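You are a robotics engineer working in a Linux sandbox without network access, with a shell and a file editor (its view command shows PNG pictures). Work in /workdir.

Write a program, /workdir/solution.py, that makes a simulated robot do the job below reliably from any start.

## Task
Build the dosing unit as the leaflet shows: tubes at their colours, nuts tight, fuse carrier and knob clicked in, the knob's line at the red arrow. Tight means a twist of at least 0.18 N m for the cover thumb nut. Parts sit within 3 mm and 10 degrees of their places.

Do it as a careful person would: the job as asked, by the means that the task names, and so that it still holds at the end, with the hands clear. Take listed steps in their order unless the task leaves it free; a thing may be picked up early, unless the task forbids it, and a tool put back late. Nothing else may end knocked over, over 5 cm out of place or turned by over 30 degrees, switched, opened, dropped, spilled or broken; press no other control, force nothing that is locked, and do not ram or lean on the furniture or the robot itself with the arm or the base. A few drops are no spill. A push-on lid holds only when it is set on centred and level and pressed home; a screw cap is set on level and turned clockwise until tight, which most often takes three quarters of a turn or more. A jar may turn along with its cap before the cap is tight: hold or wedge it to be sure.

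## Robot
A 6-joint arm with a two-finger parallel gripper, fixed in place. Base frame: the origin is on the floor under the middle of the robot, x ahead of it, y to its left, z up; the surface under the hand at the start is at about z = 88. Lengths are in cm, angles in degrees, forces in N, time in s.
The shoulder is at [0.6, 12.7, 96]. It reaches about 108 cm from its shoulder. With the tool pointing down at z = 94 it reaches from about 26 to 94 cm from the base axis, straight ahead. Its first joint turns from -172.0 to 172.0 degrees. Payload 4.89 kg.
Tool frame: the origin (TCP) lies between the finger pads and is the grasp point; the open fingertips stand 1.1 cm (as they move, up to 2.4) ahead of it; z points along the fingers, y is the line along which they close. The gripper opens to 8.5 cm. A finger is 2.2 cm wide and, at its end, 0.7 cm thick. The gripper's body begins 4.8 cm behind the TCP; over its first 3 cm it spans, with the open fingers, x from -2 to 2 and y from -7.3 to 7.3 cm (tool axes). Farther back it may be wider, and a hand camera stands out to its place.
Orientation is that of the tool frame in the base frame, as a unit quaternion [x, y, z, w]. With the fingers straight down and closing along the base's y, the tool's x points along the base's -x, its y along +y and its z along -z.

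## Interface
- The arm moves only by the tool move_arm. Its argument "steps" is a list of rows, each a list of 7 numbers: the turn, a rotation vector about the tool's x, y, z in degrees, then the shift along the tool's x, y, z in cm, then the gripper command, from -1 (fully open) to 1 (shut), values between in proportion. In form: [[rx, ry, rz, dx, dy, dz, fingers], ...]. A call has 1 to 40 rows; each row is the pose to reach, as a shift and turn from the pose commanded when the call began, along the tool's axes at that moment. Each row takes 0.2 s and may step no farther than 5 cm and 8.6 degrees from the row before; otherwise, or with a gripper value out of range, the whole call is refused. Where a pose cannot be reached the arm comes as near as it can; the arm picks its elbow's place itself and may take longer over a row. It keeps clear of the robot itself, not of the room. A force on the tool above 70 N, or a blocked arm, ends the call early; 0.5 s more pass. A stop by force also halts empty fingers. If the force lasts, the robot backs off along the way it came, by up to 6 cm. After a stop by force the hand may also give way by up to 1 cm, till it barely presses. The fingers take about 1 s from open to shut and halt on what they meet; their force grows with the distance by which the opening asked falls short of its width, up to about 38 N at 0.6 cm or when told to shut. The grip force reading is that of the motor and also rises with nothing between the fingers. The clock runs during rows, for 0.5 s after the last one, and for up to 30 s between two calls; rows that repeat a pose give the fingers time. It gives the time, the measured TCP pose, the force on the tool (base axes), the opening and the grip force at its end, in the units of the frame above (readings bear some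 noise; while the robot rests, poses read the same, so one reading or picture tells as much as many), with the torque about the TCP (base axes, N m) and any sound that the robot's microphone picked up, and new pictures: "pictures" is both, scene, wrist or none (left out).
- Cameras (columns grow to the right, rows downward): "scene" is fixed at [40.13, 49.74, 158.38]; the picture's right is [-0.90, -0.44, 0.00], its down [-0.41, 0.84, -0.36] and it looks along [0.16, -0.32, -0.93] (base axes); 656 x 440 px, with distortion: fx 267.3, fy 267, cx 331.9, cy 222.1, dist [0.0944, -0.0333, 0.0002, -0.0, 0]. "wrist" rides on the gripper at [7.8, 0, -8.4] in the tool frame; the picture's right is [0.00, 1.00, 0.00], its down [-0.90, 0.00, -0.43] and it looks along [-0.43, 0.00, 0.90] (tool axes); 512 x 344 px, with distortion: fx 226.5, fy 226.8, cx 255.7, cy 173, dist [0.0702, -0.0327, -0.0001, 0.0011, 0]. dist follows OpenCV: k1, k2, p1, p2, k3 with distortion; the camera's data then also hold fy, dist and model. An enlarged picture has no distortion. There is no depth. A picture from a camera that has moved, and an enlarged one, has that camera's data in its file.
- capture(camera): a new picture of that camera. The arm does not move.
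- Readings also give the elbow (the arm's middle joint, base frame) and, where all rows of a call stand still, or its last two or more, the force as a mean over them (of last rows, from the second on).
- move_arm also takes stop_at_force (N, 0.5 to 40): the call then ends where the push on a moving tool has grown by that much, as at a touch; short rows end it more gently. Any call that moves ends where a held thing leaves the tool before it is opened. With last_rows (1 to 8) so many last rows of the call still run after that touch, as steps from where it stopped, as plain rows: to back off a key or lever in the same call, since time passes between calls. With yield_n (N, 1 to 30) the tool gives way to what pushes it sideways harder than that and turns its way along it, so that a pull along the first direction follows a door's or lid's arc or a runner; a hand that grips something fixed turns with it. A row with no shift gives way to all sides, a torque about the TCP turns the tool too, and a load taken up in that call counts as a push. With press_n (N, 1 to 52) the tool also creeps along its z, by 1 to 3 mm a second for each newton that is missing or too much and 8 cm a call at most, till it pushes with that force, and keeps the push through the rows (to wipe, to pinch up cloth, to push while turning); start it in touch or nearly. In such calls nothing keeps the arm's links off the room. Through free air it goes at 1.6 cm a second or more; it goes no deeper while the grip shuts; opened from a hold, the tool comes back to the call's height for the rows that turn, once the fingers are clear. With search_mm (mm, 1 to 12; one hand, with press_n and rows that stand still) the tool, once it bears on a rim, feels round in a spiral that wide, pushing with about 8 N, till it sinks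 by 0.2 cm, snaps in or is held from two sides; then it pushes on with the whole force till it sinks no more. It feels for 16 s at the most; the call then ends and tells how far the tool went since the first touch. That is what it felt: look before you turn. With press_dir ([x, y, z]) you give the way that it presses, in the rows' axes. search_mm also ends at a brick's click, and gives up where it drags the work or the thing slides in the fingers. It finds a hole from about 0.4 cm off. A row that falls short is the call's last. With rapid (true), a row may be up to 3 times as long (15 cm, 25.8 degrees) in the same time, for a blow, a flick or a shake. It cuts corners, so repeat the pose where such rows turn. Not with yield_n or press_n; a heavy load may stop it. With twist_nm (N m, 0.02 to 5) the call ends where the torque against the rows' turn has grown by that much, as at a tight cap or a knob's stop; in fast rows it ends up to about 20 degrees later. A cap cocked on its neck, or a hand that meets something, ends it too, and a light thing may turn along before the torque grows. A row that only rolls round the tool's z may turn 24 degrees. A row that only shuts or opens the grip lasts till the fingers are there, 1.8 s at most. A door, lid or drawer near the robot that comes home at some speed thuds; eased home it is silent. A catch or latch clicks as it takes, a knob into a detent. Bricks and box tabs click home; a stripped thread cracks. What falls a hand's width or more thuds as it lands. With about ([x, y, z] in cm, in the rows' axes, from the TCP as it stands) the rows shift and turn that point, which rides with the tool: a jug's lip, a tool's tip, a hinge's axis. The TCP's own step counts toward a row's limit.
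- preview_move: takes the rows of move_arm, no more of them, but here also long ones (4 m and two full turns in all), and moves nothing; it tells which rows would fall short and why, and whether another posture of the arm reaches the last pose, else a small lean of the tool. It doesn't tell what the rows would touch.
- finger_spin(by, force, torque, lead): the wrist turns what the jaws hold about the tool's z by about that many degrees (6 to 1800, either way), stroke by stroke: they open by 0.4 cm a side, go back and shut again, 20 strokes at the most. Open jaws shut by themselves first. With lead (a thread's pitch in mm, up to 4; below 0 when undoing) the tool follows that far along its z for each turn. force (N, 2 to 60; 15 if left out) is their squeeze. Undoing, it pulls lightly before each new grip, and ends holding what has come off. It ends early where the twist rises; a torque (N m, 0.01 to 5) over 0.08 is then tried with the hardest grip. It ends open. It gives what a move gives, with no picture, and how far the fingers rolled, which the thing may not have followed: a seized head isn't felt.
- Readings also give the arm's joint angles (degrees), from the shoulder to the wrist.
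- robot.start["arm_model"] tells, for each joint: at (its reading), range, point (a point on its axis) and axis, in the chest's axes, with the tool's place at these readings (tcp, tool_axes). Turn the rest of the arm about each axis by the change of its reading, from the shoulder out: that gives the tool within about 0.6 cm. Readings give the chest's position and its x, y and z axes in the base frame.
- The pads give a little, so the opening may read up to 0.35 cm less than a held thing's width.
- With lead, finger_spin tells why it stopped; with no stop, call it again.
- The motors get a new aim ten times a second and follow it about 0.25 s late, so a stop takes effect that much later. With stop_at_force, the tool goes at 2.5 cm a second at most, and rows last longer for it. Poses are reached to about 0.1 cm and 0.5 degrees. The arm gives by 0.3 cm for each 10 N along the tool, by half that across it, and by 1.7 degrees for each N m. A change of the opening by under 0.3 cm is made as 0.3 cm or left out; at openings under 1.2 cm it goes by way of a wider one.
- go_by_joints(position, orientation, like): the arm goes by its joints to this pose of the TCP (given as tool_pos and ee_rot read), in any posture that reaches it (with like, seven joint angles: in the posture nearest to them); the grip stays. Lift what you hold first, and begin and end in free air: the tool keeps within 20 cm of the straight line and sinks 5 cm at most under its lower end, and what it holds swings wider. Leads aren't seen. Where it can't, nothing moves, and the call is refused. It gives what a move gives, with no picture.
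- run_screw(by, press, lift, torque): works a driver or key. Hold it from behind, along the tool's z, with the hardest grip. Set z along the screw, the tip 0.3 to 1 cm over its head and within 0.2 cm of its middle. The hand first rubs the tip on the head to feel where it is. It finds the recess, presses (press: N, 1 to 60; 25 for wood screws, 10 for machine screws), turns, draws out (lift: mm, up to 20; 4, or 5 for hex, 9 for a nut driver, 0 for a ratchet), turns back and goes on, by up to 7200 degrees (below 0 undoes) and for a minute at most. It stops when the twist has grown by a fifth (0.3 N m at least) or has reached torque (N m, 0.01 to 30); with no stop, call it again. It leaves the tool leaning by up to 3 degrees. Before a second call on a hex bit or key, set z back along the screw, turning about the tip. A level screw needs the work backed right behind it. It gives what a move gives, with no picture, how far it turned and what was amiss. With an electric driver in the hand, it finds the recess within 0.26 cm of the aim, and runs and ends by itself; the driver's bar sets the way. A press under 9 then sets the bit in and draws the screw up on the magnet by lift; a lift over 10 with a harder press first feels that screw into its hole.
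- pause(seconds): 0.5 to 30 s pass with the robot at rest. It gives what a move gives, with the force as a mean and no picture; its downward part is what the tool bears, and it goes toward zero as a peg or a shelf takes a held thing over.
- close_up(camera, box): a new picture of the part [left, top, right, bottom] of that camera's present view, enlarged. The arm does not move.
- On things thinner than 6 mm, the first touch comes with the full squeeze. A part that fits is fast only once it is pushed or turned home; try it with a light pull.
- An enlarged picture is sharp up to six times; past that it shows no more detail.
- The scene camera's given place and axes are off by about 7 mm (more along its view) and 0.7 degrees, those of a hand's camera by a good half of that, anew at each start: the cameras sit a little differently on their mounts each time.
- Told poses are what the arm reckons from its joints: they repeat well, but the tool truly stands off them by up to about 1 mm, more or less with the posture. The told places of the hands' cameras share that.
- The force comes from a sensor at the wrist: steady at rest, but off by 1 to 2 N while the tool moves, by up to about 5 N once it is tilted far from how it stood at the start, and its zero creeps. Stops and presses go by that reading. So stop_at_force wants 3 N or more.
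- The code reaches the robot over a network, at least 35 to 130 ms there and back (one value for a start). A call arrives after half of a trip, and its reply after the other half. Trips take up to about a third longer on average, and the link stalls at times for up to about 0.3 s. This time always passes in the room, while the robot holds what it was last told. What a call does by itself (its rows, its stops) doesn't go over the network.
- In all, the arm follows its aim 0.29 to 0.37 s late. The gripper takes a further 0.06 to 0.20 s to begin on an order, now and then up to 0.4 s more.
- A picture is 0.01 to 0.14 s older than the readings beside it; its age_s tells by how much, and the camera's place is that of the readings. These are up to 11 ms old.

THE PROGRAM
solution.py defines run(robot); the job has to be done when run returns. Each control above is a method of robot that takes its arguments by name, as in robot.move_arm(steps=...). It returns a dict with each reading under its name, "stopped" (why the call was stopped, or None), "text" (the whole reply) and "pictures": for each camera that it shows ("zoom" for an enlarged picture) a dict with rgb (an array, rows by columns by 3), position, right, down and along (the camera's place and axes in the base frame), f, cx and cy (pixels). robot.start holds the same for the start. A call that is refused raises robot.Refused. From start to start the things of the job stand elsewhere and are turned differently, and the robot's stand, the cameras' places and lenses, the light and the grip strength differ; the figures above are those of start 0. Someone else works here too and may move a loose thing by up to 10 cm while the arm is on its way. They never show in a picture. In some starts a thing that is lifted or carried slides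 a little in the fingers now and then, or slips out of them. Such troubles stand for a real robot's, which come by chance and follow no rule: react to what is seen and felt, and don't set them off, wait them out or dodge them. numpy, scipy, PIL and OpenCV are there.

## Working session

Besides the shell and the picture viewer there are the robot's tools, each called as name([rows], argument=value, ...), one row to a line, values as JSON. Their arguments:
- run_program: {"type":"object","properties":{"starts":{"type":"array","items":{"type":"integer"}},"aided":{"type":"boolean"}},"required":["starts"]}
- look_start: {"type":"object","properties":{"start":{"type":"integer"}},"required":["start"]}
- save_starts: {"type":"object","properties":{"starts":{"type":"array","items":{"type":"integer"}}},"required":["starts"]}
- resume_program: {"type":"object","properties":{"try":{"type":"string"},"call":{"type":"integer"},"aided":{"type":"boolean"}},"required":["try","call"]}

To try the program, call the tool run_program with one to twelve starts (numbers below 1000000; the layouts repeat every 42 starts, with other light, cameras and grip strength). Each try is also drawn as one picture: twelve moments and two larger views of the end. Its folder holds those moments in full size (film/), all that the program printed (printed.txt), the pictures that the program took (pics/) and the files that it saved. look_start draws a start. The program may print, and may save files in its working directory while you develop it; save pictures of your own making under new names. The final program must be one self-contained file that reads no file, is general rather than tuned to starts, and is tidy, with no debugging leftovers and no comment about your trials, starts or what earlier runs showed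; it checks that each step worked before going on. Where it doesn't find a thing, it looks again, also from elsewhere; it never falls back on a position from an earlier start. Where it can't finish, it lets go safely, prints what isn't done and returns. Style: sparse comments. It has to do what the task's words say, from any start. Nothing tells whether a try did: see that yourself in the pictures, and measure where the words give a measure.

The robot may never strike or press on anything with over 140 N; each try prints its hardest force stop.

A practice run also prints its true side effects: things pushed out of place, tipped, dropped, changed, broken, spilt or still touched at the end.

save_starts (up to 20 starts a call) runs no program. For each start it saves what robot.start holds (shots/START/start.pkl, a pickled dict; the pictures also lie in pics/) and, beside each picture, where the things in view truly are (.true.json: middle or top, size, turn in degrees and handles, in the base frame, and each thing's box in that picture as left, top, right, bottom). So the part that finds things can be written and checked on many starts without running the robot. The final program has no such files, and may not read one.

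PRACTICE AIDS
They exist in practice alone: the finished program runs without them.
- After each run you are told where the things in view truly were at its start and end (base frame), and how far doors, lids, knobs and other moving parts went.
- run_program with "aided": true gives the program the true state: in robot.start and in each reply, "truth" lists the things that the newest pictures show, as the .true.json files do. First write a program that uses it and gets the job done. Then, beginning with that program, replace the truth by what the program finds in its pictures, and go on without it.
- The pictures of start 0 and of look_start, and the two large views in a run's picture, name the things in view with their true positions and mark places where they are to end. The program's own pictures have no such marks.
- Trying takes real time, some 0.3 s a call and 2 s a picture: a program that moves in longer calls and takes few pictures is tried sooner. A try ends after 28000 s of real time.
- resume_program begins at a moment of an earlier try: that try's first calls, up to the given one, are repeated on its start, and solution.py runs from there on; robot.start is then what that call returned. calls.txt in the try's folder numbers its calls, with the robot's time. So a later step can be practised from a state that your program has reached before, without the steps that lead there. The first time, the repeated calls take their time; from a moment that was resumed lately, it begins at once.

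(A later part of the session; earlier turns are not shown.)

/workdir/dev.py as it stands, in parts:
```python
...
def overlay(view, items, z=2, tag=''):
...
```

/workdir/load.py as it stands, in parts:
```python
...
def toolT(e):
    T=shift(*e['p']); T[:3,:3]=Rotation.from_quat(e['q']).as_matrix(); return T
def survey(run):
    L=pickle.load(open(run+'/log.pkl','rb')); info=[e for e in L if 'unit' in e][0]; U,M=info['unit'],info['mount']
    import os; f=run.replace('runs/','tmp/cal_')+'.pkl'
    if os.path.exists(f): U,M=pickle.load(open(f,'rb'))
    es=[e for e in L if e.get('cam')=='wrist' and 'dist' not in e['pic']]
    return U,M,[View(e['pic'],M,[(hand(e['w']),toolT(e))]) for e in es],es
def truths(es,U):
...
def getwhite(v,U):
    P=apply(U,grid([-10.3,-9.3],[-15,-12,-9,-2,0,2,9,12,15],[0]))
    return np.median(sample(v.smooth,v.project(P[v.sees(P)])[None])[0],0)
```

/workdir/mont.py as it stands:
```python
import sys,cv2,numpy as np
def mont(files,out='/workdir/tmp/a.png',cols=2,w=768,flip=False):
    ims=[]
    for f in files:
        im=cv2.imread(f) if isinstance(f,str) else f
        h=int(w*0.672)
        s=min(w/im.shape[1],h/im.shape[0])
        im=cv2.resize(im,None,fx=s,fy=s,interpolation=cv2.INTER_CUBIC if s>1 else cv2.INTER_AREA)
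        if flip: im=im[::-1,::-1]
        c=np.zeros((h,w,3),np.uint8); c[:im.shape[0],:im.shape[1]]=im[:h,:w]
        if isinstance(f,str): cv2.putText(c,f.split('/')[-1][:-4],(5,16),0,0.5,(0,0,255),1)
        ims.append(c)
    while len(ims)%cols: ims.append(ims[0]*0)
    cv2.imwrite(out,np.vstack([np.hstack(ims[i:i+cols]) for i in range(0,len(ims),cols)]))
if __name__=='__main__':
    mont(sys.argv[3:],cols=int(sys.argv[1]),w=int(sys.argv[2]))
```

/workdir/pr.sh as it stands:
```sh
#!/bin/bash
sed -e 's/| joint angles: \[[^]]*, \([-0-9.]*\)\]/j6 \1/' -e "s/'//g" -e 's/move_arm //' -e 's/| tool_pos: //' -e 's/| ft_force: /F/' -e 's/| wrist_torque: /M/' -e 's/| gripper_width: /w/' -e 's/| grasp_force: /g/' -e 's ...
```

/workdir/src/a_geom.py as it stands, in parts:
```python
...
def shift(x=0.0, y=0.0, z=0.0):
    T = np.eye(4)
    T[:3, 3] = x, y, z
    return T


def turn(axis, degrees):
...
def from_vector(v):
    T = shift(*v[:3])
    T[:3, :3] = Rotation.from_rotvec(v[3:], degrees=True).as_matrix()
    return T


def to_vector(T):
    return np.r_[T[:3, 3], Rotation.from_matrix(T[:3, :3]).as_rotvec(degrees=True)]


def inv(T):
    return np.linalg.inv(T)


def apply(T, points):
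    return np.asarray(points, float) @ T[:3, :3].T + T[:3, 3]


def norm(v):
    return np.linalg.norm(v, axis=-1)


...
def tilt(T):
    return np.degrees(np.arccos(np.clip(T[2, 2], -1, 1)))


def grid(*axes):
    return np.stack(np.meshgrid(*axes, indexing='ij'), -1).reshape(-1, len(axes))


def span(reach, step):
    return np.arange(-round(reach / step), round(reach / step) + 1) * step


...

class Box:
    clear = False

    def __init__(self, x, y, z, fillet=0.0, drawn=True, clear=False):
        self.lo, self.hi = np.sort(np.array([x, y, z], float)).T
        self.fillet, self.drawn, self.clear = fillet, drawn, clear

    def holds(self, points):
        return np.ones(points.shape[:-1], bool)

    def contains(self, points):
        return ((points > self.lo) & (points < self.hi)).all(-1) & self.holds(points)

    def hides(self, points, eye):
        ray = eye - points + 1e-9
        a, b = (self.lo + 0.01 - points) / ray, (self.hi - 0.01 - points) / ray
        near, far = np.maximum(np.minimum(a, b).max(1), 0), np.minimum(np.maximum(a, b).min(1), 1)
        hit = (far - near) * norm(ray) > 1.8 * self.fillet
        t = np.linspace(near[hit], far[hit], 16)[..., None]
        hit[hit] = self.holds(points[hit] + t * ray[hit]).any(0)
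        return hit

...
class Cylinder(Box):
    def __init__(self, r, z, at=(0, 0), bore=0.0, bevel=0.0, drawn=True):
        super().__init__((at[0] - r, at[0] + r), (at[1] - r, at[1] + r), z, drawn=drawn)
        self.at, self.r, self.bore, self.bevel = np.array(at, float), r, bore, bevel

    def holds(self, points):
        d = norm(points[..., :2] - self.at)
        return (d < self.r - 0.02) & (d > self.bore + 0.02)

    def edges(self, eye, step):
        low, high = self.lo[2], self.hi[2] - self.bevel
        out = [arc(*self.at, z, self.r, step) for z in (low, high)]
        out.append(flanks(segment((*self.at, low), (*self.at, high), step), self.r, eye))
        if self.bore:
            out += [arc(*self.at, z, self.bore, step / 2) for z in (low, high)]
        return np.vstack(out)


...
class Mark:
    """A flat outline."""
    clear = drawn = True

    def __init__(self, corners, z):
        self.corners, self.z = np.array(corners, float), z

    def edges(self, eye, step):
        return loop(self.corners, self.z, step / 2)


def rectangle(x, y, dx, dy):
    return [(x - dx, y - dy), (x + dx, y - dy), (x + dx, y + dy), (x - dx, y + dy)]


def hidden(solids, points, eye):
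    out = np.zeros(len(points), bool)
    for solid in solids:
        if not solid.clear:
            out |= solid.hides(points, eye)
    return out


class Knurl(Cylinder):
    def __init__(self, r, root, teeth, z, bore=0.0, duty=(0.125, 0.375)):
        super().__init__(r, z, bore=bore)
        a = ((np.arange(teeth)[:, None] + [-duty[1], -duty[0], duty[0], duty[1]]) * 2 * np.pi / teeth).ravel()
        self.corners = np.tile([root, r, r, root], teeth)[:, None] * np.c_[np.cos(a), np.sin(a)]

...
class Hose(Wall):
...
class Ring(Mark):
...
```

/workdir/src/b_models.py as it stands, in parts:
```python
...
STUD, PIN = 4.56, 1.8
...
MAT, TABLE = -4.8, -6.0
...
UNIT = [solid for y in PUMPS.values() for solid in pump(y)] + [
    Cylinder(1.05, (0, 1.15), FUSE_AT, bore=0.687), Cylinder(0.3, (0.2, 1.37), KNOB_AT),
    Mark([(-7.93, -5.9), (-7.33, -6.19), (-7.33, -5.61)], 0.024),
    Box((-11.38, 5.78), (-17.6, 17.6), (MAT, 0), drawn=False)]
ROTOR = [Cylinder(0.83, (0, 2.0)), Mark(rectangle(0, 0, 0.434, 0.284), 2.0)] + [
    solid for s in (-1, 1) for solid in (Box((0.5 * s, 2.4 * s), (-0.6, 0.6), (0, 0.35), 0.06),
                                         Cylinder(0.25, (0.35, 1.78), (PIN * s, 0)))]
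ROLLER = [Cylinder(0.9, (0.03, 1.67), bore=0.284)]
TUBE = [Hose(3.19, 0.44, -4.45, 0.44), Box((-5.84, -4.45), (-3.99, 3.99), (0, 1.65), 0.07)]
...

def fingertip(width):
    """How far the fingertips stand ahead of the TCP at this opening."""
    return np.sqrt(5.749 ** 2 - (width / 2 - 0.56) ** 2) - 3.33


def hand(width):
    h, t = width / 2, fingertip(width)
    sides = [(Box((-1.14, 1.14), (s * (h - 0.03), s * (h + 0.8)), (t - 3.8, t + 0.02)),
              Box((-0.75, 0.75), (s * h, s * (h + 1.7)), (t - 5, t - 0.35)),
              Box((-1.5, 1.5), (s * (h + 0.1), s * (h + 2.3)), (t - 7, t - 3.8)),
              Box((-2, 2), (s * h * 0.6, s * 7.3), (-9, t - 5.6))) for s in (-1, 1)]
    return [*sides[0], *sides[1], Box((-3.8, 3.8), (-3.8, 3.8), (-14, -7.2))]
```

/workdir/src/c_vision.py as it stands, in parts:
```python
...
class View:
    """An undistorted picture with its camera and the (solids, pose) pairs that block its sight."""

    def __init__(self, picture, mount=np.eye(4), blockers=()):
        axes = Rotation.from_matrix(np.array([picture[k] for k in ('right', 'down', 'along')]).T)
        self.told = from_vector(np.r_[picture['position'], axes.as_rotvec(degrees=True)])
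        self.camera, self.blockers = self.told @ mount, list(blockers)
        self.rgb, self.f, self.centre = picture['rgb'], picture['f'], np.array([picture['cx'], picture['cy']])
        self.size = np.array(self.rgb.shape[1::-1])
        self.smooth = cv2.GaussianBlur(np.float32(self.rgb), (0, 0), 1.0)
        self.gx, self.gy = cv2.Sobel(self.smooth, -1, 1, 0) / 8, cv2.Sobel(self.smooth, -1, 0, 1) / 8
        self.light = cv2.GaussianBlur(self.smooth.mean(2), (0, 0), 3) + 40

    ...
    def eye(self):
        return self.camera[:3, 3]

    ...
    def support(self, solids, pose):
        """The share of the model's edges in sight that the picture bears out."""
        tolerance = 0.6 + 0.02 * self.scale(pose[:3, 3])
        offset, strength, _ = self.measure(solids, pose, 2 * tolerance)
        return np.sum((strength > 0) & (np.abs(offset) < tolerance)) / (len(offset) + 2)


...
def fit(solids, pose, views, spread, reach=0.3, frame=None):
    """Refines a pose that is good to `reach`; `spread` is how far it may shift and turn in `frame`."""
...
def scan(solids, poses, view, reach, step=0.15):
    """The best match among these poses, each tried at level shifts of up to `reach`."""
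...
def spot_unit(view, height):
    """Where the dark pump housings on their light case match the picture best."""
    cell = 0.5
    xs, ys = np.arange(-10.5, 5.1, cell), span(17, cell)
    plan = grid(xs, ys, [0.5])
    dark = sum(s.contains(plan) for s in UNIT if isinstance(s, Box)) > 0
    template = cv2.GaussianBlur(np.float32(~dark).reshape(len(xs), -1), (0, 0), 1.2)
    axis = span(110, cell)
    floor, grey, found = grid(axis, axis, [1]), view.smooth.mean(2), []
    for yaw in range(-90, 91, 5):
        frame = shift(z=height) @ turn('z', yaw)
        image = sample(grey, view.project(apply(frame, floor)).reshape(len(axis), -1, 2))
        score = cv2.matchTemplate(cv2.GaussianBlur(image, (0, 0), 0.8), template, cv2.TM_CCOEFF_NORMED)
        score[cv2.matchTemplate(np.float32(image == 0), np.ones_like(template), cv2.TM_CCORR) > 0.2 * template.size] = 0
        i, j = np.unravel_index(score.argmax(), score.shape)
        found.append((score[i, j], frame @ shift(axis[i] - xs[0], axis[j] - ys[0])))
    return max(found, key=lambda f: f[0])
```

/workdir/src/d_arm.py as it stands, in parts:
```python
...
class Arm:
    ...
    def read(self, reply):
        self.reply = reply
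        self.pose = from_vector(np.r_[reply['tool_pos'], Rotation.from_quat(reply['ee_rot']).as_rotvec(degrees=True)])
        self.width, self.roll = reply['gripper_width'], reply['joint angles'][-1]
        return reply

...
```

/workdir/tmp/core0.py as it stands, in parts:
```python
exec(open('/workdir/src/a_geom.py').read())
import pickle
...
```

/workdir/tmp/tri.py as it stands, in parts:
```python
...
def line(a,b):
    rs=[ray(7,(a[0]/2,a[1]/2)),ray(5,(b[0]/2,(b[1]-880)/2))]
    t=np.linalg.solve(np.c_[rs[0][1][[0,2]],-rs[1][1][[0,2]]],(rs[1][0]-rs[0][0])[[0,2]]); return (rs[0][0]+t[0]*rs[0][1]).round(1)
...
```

View /workdir/tmp/a.png

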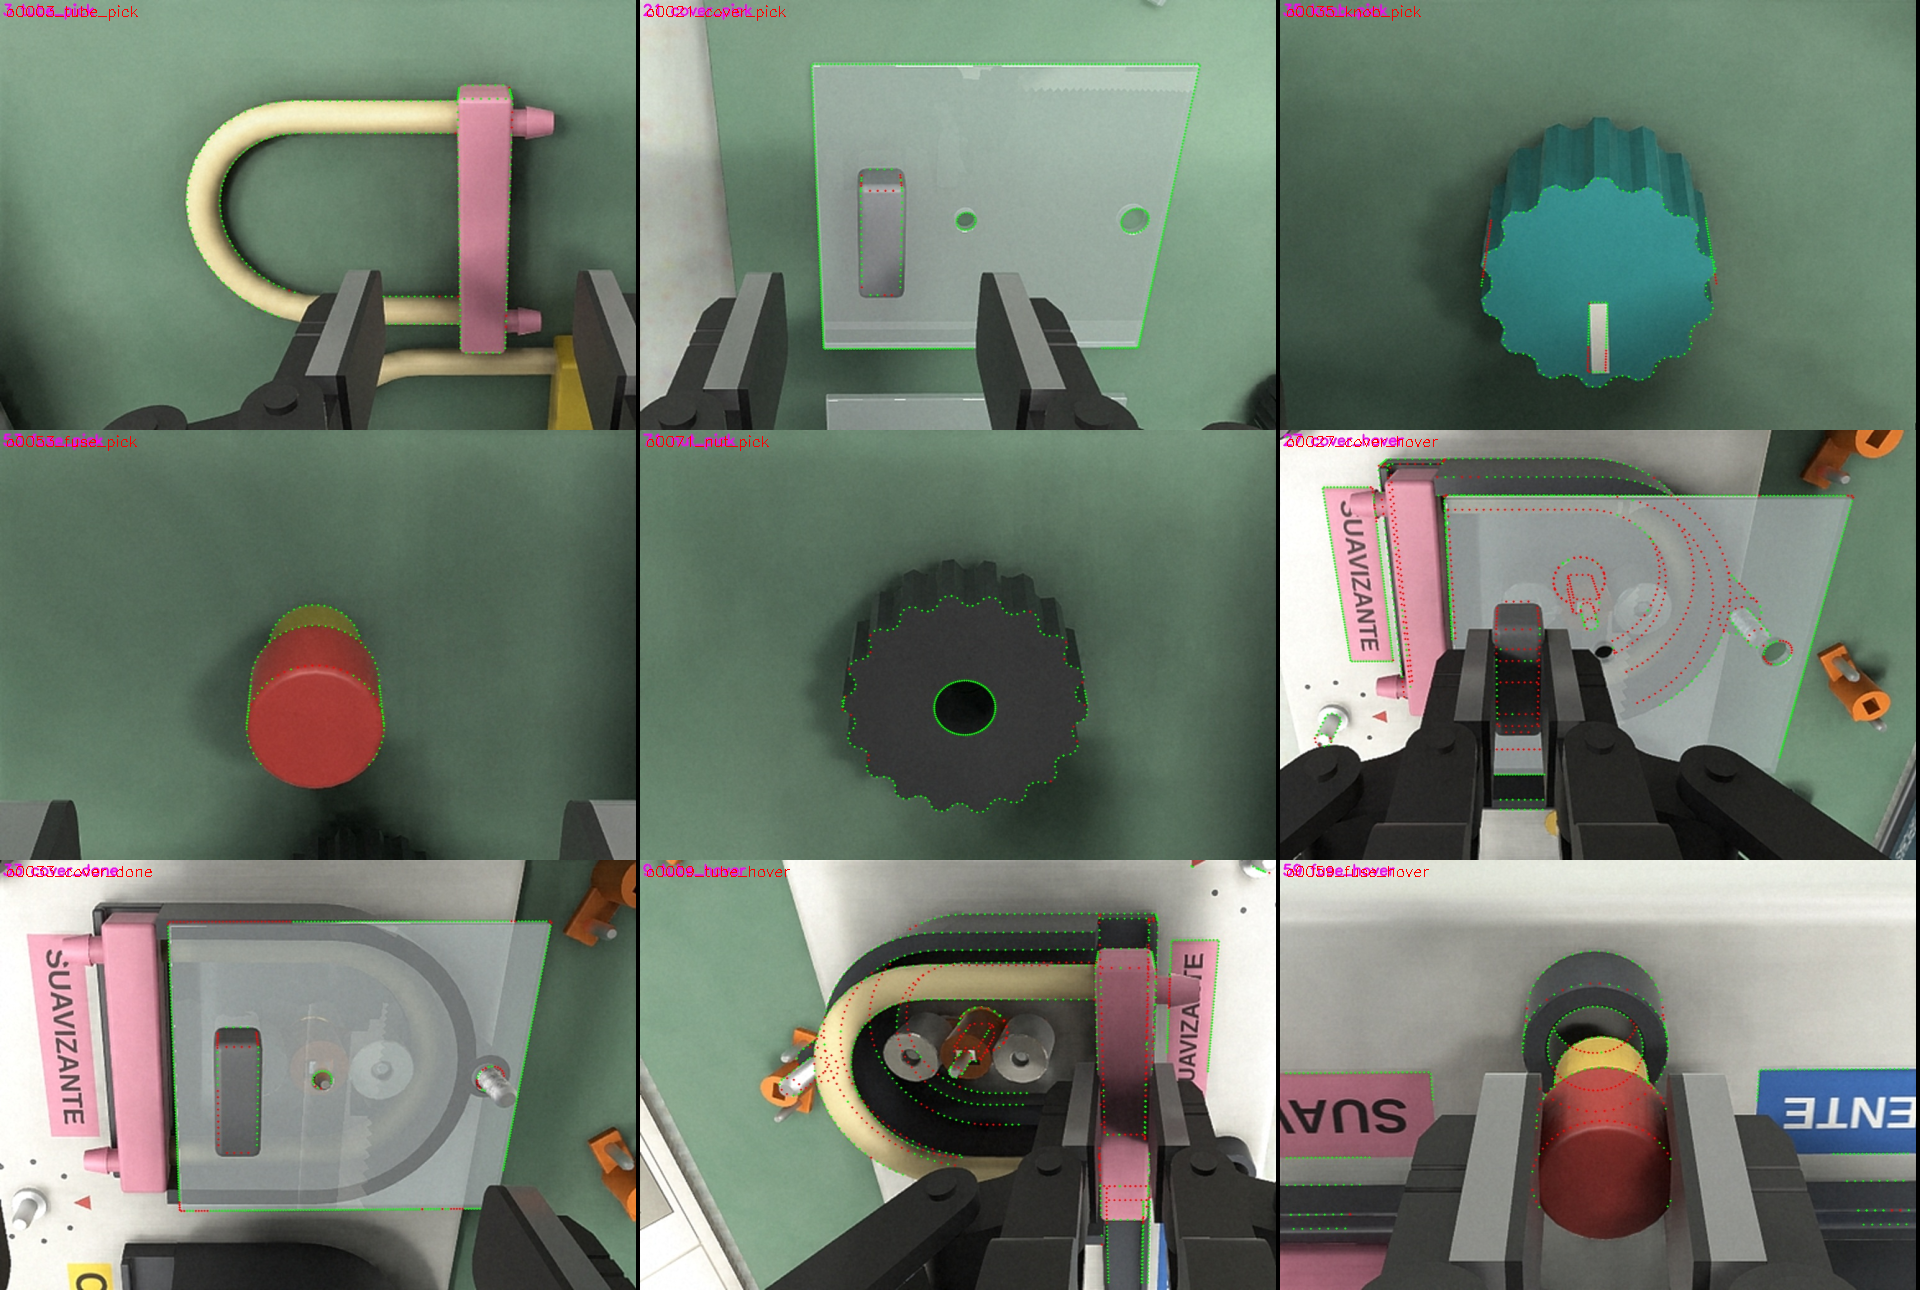

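```bash
cd /workdir && python3 - <<'E'
import re
p='src/a_geom.py'; s=open(p).read()
s=s.replace('''class Box:
    clear = False

    def __init__(self, x, y, z, fillet=0.0, drawn=True, clear=False):
        self.lo, self.hi = np.sort(np.array([x, y, z], float)).T
        self.fillet, self.drawn, self.clear = fillet, drawn, clear
''','''class Box:
    def __init__(self, x, y, z, fillet=0.0, drawn=True):
        self.lo, self.hi = np.sort(np.array([x, y, z], float)).T
        self.fillet, self.drawn = fillet, drawn
''')
s=s.replace('''    def hides(self, points, eye):
        ray = eye''','''    def cloud(self, step):
        points = grid(*(np.linspace(a + 0.03, b - 0.03, int((b - a) / step) + 2) for a, b in zip(self.lo, self.hi)))
        return points[self.holds(points)]

    def hides(self, points, eye):
        ray = eye''')
s=s.replace('''        t = np.linspace(near[hit], far[hit], 16)[..., None]
        hit[hit] = self.holds(points[hit] + t * ray[hit]).any(0)
''','''        if hit.any():
            t = np.linspace(near[hit], far[hit], 16)[..., None]
            hit[hit] = self.holds(points[hit] + t * ray[hit]).any(0)
''')
s=s.replace("bore=0.0, bevel=0.0, drawn=True","bore=0.0, drawn=True").replace("self.at, self.r, self.bore, self.bevel = np.array(at, float), r, bore, bevel","self.at, self.r, self.bore = np.array(at, float), r, bore").replace("self.hi[2] - self.bevel","self.hi[2]")
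s=s.replace("    clear = drawn = True\n","    drawn = True\n")
s=s.replace('''def hidden(solids, points, eye):
    out = np.zeros(len(points), bool)
    for solid in solids:
        if not solid.clear:
            out |= solid.hides(points, eye)
    return out


''','')
s=s.replace('''teeth, z, bore=0.0, duty=(0.125, 0.375)):''','''teeth, z, bore=0.0, phase=0.0):''').replace("a = ((np.arange(teeth)[:, None] + [-duty[1], -duty[0], duty[0], duty[1]]) * 2 * np.pi / teeth).ravel()","a = np.radians(phase + (np.arange(teeth)[:, None] + [-0.37, -0.143, 0.143, 0.37]).ravel() * 360 / teeth)")
s=s.replace('''    return np.asarray(points, float) @ T[:3, :3].T + T[:3, 3]
''','''    return np.asarray(points, float) @ T[:3, :3].T + T[:3, 3]


def apply_each(poses, points):
    return points @ np.swapaxes(poses[..., :3, :3], -1, -2) + poses[..., None, :3, 3]
''')
s+='''

def bodies(solids):
    return [solid for solid in solids if isinstance(solid, Box)]


def cloud(solids, step):
    return np.vstack([solid.cloud(step) for solid in bodies(solids)])


def hidden(solids, points, eye):
    return np.any([solid.hides(points, eye) for solid in bodies(solids)], 0)
'''
open(p,'w').write(s)
p='src/b_models.py'; s=open(p).read()
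i=s.index('TUBE = '); j=s.index('def fingertip')
s=s[:i]+'''TUBE = [Hose(3.19, 0.44, -4.45, 0.44), Box((-5.84, -4.45), (-3.99, 3.99), (0, 1.65), 0.07)] + [
    Box((-7, -5.84), (2.8 * s, 3.6 * s), (0.05, 0.85), drawn=False) for s in (-1, 1)]
COVER = [Box((-3.995, 5.405), (-4.2, 4.2), (0, 0.3)), Ring(0.257, 0.3), Ring(0.364, 0.3, (STUD, 0)),
         Box((-2.89, -1.71), (-1.5, 1.5), (0.2, 1.7), 0.15)]
NUT = [Knurl(1.323, 1.205, 18, (0, 1.4), bore=0.33)]
KNOB = [Knurl(1.248, 1.136, 14, (0, 1.71), phase=-3), Mark(rectangle(0.624, 0, 0.431, 0.097), 1.71)]
FUSE = [Cylinder(0.645, (0, 1.2)), Cylinder(0.845, (1.2, 2.45))]

BOARD = Box((-11.95, 19.05), (-40, 40), (TABLE, MAT))
EQUIPMENT = [Box((20.4, 45), (-30, -8), (TABLE, -5.5)), Box((21.3, 45), (-28.5, -9.5), (TABLE, -0.5)),
             Box((24, 45), (-28.5, -9.5), (TABLE, 4.5)), Box((19, 45), (-58, -40.5), (TABLE, -5.5)),
             Box((22, 45), (-57, -42.5), (TABLE, 5)), Box((10.3, 23), (-53.5, -45.3), (TABLE, -3.5)),
             Box((22, 45), (-4, 41), (TABLE, 2)), Box((25, 45), (-4, 41), (TABLE, 25)),
             Box((-15, 45), (55, 80), (TABLE, 10))]
SHELF = Box((10.2, 99), (-99, 99), (45.5, 99))


class Kind:
    """A sort of part. `hold` is the foot of the upright line that the pads bear on and `period` its symmetry."""

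    def __init__(self, name, solids, colour, hold, width, yaws, period, side=None):
        self.name, self.solids, self.colour, self.width, self.period = name, solids, colour, width, period
        self.yaws, self.dense, self.sparse = np.array(yaws), cloud(solids, 0.14), cloud(solids, 0.5)
        self.height, self.size = self.dense[:, 2].max() + 0.03, norm(self.dense[:, :2]).max()
        self.line = np.linspace(hold, (*hold[:2], self.height), 12)
        self.anchor = self.line.mean(0)
        self.side = None if side is None else shift(z=side) @ turn('y', -90) @ shift(*-self.anchor)


# Colours are a hue with its tolerance, then ranges of saturation and of brightness against the unit's case.
AROUND = range(0, 360, 15)
KINDS = {kind.name: kind for kind in (
    Kind('rotor', ROTOR, (23, 9, (0.55, 1), (0.15, 2)), (0, 0, 0.7), 1.56, (0, 180), 180),
    Kind('roller', ROLLER, (0, 180, (0, 0.14), (0.4, 2)), (0, 0, 0.85), 1.76, AROUND, 0, 0.9),
    Kind('blue tube', TUBE, (219, 14, (0.45, 1), (0.2, 2)), (-5.145, 0, 0.75), 1.4, (-90, 90), 360),
    Kind('pink tube', TUBE, (339, 12, (0.2, 0.6), (0.3, 2)), (-5.145, 0, 0.75), 1.4, (-90, 90), 360),
    Kind('yellow tube', TUBE, (48, 10, (0.55, 1), (0.3, 2)), (-5.145, 0, 0.75), 1.4, (-90, 90), 360),
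    Kind('cover', COVER, (0, 180, (0, 0.2), (0.2, 2)), (-2.3, 0, 0.7), 1.2, (-90, 90), 360),
    Kind('nut', NUT, (0, 180, (0, 0.17), (0, 0.42)), (0, 0, 0.4), 2.5, range(0, 360, 20), 20),
    Kind('knob', KNOB, (184, 14, (0.45, 1), (0.15, 2)), (0, 0, 0.5), 2.38, AROUND, 360),
    Kind('fuse', FUSE, (1, 10, (0.55, 1), (0.15, 2)), (0, 0, 1.5), 1.68, AROUND, 0, 0.845))}


'''+s[j:]
open(p,'w').write(s)
p='src/c_vision.py'; s=open(p).read()
s=s.replace('''picture, mount=np.eye(4), blockers=()):''','''picture, origin=np.eye(4), mount=np.eye(4), blockers=()):''')
s=s.replace('''        self.told = from_vector(np.r_[picture['position'], axes.as_rotvec(degrees=True)])
        self.camera, self.blockers = self.told @ mount, list(blockers)''','''        told = from_vector(np.r_[picture['position'], axes.as_rotvec(degrees=True)])
        self.camera, self.blockers = inv(origin) @ told @ mount, list(blockers)''')
s=s.replace("dark = sum(s.contains(plan) for s in UNIT if isinstance(s, Box)) > 0","dark = np.any([solid.contains(plan) for solid in bodies(UNIT)], 0)")
open(p,'w').write(s)
p='load.py'; s=open(p).read()
s=s.replace("[View(e['pic'],M,[(hand(e['w']),toolT(e))]) for e in es]","[View(e['pic'],U,M,[(hand(e['w']),inv(U)@toolT(e))]) for e in es]").replace("P=apply(U,grid([-10.3","P=(grid([-10.3")
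open(p,'w').write(s)
E
cat > tmp/t.py <<'E'
exec(open('/workdir/load.py').read())
U=from_vector(np.array([68.453,12.044,94.015,0,0,.013])); M=from_vector(np.array([-.069,.541,-.019,.166,.013,-.021]))
L=pickle.load(open('runs/010_start0/log.pkl','rb')); ims=[]
for n,S,g,yaws in ((21,COVER,shift(72,-21.5,89.2)@turn('z',90),span(3,1.5)),(35,KNOB,shift(81,-3.8,89.2)@turn('z',30),span(12,3)),(53,FUSE,shift(66,-10.7,89.2),[0]),(33,COVER,U@shift(z=2.6),[0])):
    e=[e for e in L if e['n']==n][0]; v=View(e['pic'],U,M,[(hand(e['w']),inv(U)@toolT(e))]); g=inv(U)@g
    p=scan(S,[g@turn('z',y) for y in yaws],v,.9)[0][1]; p=fit(S,p,[v],[.3,.3,.3,5,5,10]); print(to_vector(p),tilt(p),v.support(S,p)); ims.append(overlay(v,[(S,p)]))
mont(ims,cols=4,w=480)
E
python3 tmp/t.py
```

```text
[  3.544 -33.484  -4.82    0.096   0.222  89.964] 0.217759498621963 0.84593837535014
[ 12.457 -15.903  -4.633  -0.414   1.117  31.385] 1.1766964601305876 0.9409090909090909
[ -2.441 -22.79   -4.774   0.01   -0.485  -5.2  ] 0.4849362323990333 0.8827586206896552
[-0.028 -0.027  2.617  0.155  0.169  0.455] 0.22934242548217043 0.7690217391304348
```

View /workdir/tmp/a.png

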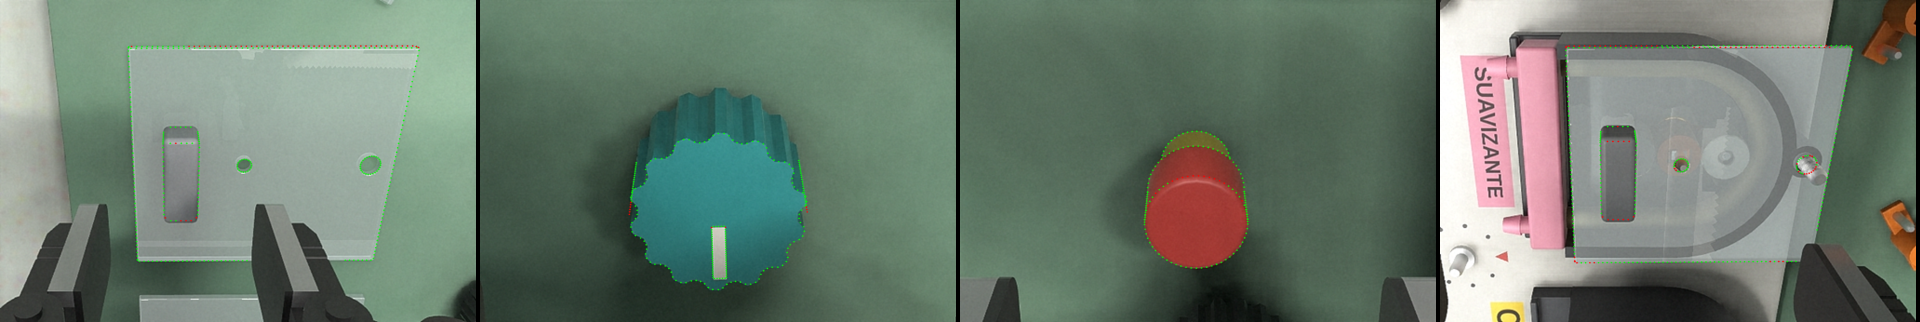

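```bash
cd /workdir && ./pr.sh runs/010_start0 | grep -E "^(knob|fuse|nut|cover|tube)" | cut -c1-150 | head -40;  ./pr.sh runs/010_start0 | grep -E "#(42|43|44|45|46|47|60|61|62|63|64) " | cut -c1-260; cat > tmp/t.py <<'E'
exec(open('/workdir/load.py').read())
L=pickle.load(open('runs/006_start0/log.pkl','rb'))
ims=[e['pic']['rgb'][:,:,::-1] for e in L if e['tag'] in('knob','nut')]
mont(ims+glob.glob('runs/010_start0/o*knob_hover.jpg')+glob.glob('runs/010_start0/o*knob_done.jpg')+glob.glob('runs/010_start0/o*nut_hover.jpg'),cols=4,w=450)
E
python3 tmp/t.py
```

```text
tube found [ 63.464  41.465  89.247   0.067  -0.025 -90.292] 0.9558823529411765
tube in hand moved [-0.028  0.022  0.034 -0.352  0.104 -0.051] 0.808695652173913
tube after insert [ 0.013  0.062  0.076 -0.185 -0.229  0.139]
tube press 10 [ 0.037  0.058  0.084 -0.266 -0.31   0.138]
tube press 20 [ 0.047  0.048  0.074 -0.266 -0.31   0.138]
tube press 30 [ 0.057  0.048  0.074 -0.266 -0.31   0.138]
tube press 40 [ 0.072  0.078  0.098 -0.266 -0.797  0.139]
tube placed [ 0.04   0.083  0.851 -0.498  0.337  0.11 ] 0.896414342629482
cover found [ 71.988 -21.448  89.231   0.073   0.013  89.932] 0.9663865546218487
cover in hand moved [-0.021  0.079  0.058 -0.32   0.209  0.005] 0.8084507042253521
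cover after insert [-0.006  0.066  0.071 -0.231 -0.278  0.399]
cover placed [-0.04   0.036  2.693 -0.201  0.328  0.435] 0.7852760736196319
knob found [81.008 -3.785 89.226  0.038  0.003 28.788] 0.7909090909090909
knob in hand moved [-0.029 -0.001 -0.008 -0.001 -0.052 -0.078] 0.8356164383561644
knob after insert [-0.001 -0.033  0.134  0.186  0.259  0.063]
knob press 10 [ 0.02  -0.038  0.134  0.072  0.029  0.063]
knob press 20 [ 0.003  0.017 -0.005  0.187 -0.429  0.063]
knob press 30 [ 0.044  0.012 -0.525  0.073 -0.658 -0.051]
knob press 40 [ 0.043  0.012 -0.575  0.073 -0.429  0.063]
knob placed [-9.364 -5.915 -0.234 -0.223  0.137  4.207] 0.36363636363636365
fuse found [ 66.022 -10.746  89.208  -0.004  -0.026  -0.   ] 0.8828125
fuse in hand moved [-0.027  0.071  0.001  0.093  0.173  0.001] 0.65625
fuse after insert [-0.005  0.019  0.706  0.097  0.007 -0.14 ]
fuse press 10 [ 0.005 -0.001  0.486  0.097  0.007 -0.14 ]
fuse press 20 [ 0.025  0.009 -0.004  0.097  0.007 -0.14 ]
fuse press 30 [ 0.063 -0.017 -0.224 -0.132 -0.107 -0.141]
fuse press 40 [ 0.076 -0.014 -0.234 -0.248 -0.45  -0.142]
fuse placed [-9.359  5.916  0.016  0.011 -0.506  0.094] 0.8888888888888888
nut found [ 70.019 -10.014  89.232   0.     -0.02   11.656] 0.9256198347107438
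nut in hand moved [-0.069  0.031 -0.041 -0.113  0.378  0.476] 0.9265536723163842
nut after insert [ 0.007  0.013  0.579  0.374 -0.138 -0.044]
nut [   0.054   -0.035    0.531    1.566    0.214 -169.14 ] [   0.054   -0.054    0.631    1.024    0.258 -168.584] 0.9433962264150944
nut [   0.191   -0.015    0.431    1.733   -0.125 -169.024] [   0.155   -0.026    0.674    2.134   -0.104 -162.959] 0.9107981220657277
nut [   0.205   -0.02     0.371    1.564    0.045 -169.026] [   0.166   -0.023    0.585    2.318    0.243 -178.595] 0.8909090909090909
nut [   0.165   -0.039    0.271    1.563    0.046 -168.912] [   0.132   -0.041    0.469    2.       0.169 -175.093] 0.91324200913242
nut [   0.22    -0.02     0.171    1.395    0.046 -169.027] [   0.183   -0.015    0.429    2.154    0.049 -172.895] 0.8486238532110092
nut [   0.205   -0.019    0.101    1.562    0.047 -168.798] [   0.174   -0.018    0.282    2.048    0.014 -168.13 ] 0.8909952606635071
nut [   0.173    0.033    0.011    1.52     0.197 -143.943] [   0.142    0.034    0.18     1.807    0.089 -135.063] 0.9174757281553398
nut placed [  4.607   0.017   2.903   0.233  -0.132 -72.104] 0.7874396135265701
  #42 (2.4s) {steps: 2} t140.2 [59.09, 6.23, 98.83] F[-1.2, 0.7, 0.4] M[-0.09, -0.19, 0.0] w2.37 g37.6 j6 -7.6
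  #43 (7.1s) {steps: 9, stop_at_force: 5} t142.4 [59.09, 6.1, 97.12] F[-1.1, -0.2, 1.0] M[0.05, -0.19, 0.03] w2.37 g37.5 j6 -8.2 | stopped in row 8: force
  #44 (8.3s) {steps: 12, stop_at_force: 10} t144.0 [59.1, 6.1, 97.12] F[-1.2, -0.1, 1.2] M[0.06, -0.2, 0.02] w2.37 g37.8 j6 -8.2 | stopped in row 5: force
  #45 (11.1s) {steps: 12, stop_at_force: 20} t146.2 [59.06, 6.15, 96.98] F[-1.0, 0.9, -1.7] M[0.08, -0.14, 0.01] w2.37 g37.8 j6 -8.2 | heard: snap | stopped in row 8: force
  #46 (14.7s) {steps: 12, stop_at_force: 30} t149.4 [59.09, 6.15, 96.46] F[-3.5, 2.3, 21.9] M[0.2, -0.2, -0.02] w2.37 g37.5 j6 -8.2
  #47 (17.6s) {steps: 12, stop_at_force: 40} t152.5 [59.1, 6.15, 96.41] F[-8.8, 3.4, 56.4] M[0.22, 0.27, -0.03] w2.37 g37.3 j6 -8.2
  #60 (9.3s) {steps: 2} t172.1 [59.11, 17.98, 99.71] F[-1.3, 0.4, -0.7] M[-0.02, -0.19, 0.01] w1.68 g37.6 j6 5.0
  #61 (9.7s) {steps: 9, stop_at_force: 5} t173.9 [59.09, 17.95, 98.58] F[-0.5, 0.3, -3.2] M[-0.01, -0.19, 0.03] w1.68 g37.8 j6 4.9 | stopped in row 6: force
  #62 (12.1s) {steps: 12, stop_at_force: 10} t175.9 [59.1, 17.93, 98.36] F[-0.9, 0.0, -0.8] M[0.04, -0.24, 0.01] w1.68 g38.0 j6 4.9 | stopped in row 7: force
  #63 (18.8s) {steps: 12, stop_at_force: 20} t178.8 [59.12, 17.94, 97.87] F[-1.0, 0.6, 0.6] M[-0.07, -0.26, 0.03] w1.68 g37.9 j6 4.9 | heard: snap | stopped in row 12: force
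  #64 (21.5s) {steps: 12, stop_at_force: 30} t182.0 [59.15, 17.93, 97.65] F[-4.8, -1.1, 1.4] M[-0.06, -0.2, 0.02] w1.68 g37.4 j6 5.0 | stopped in row 12: force
```

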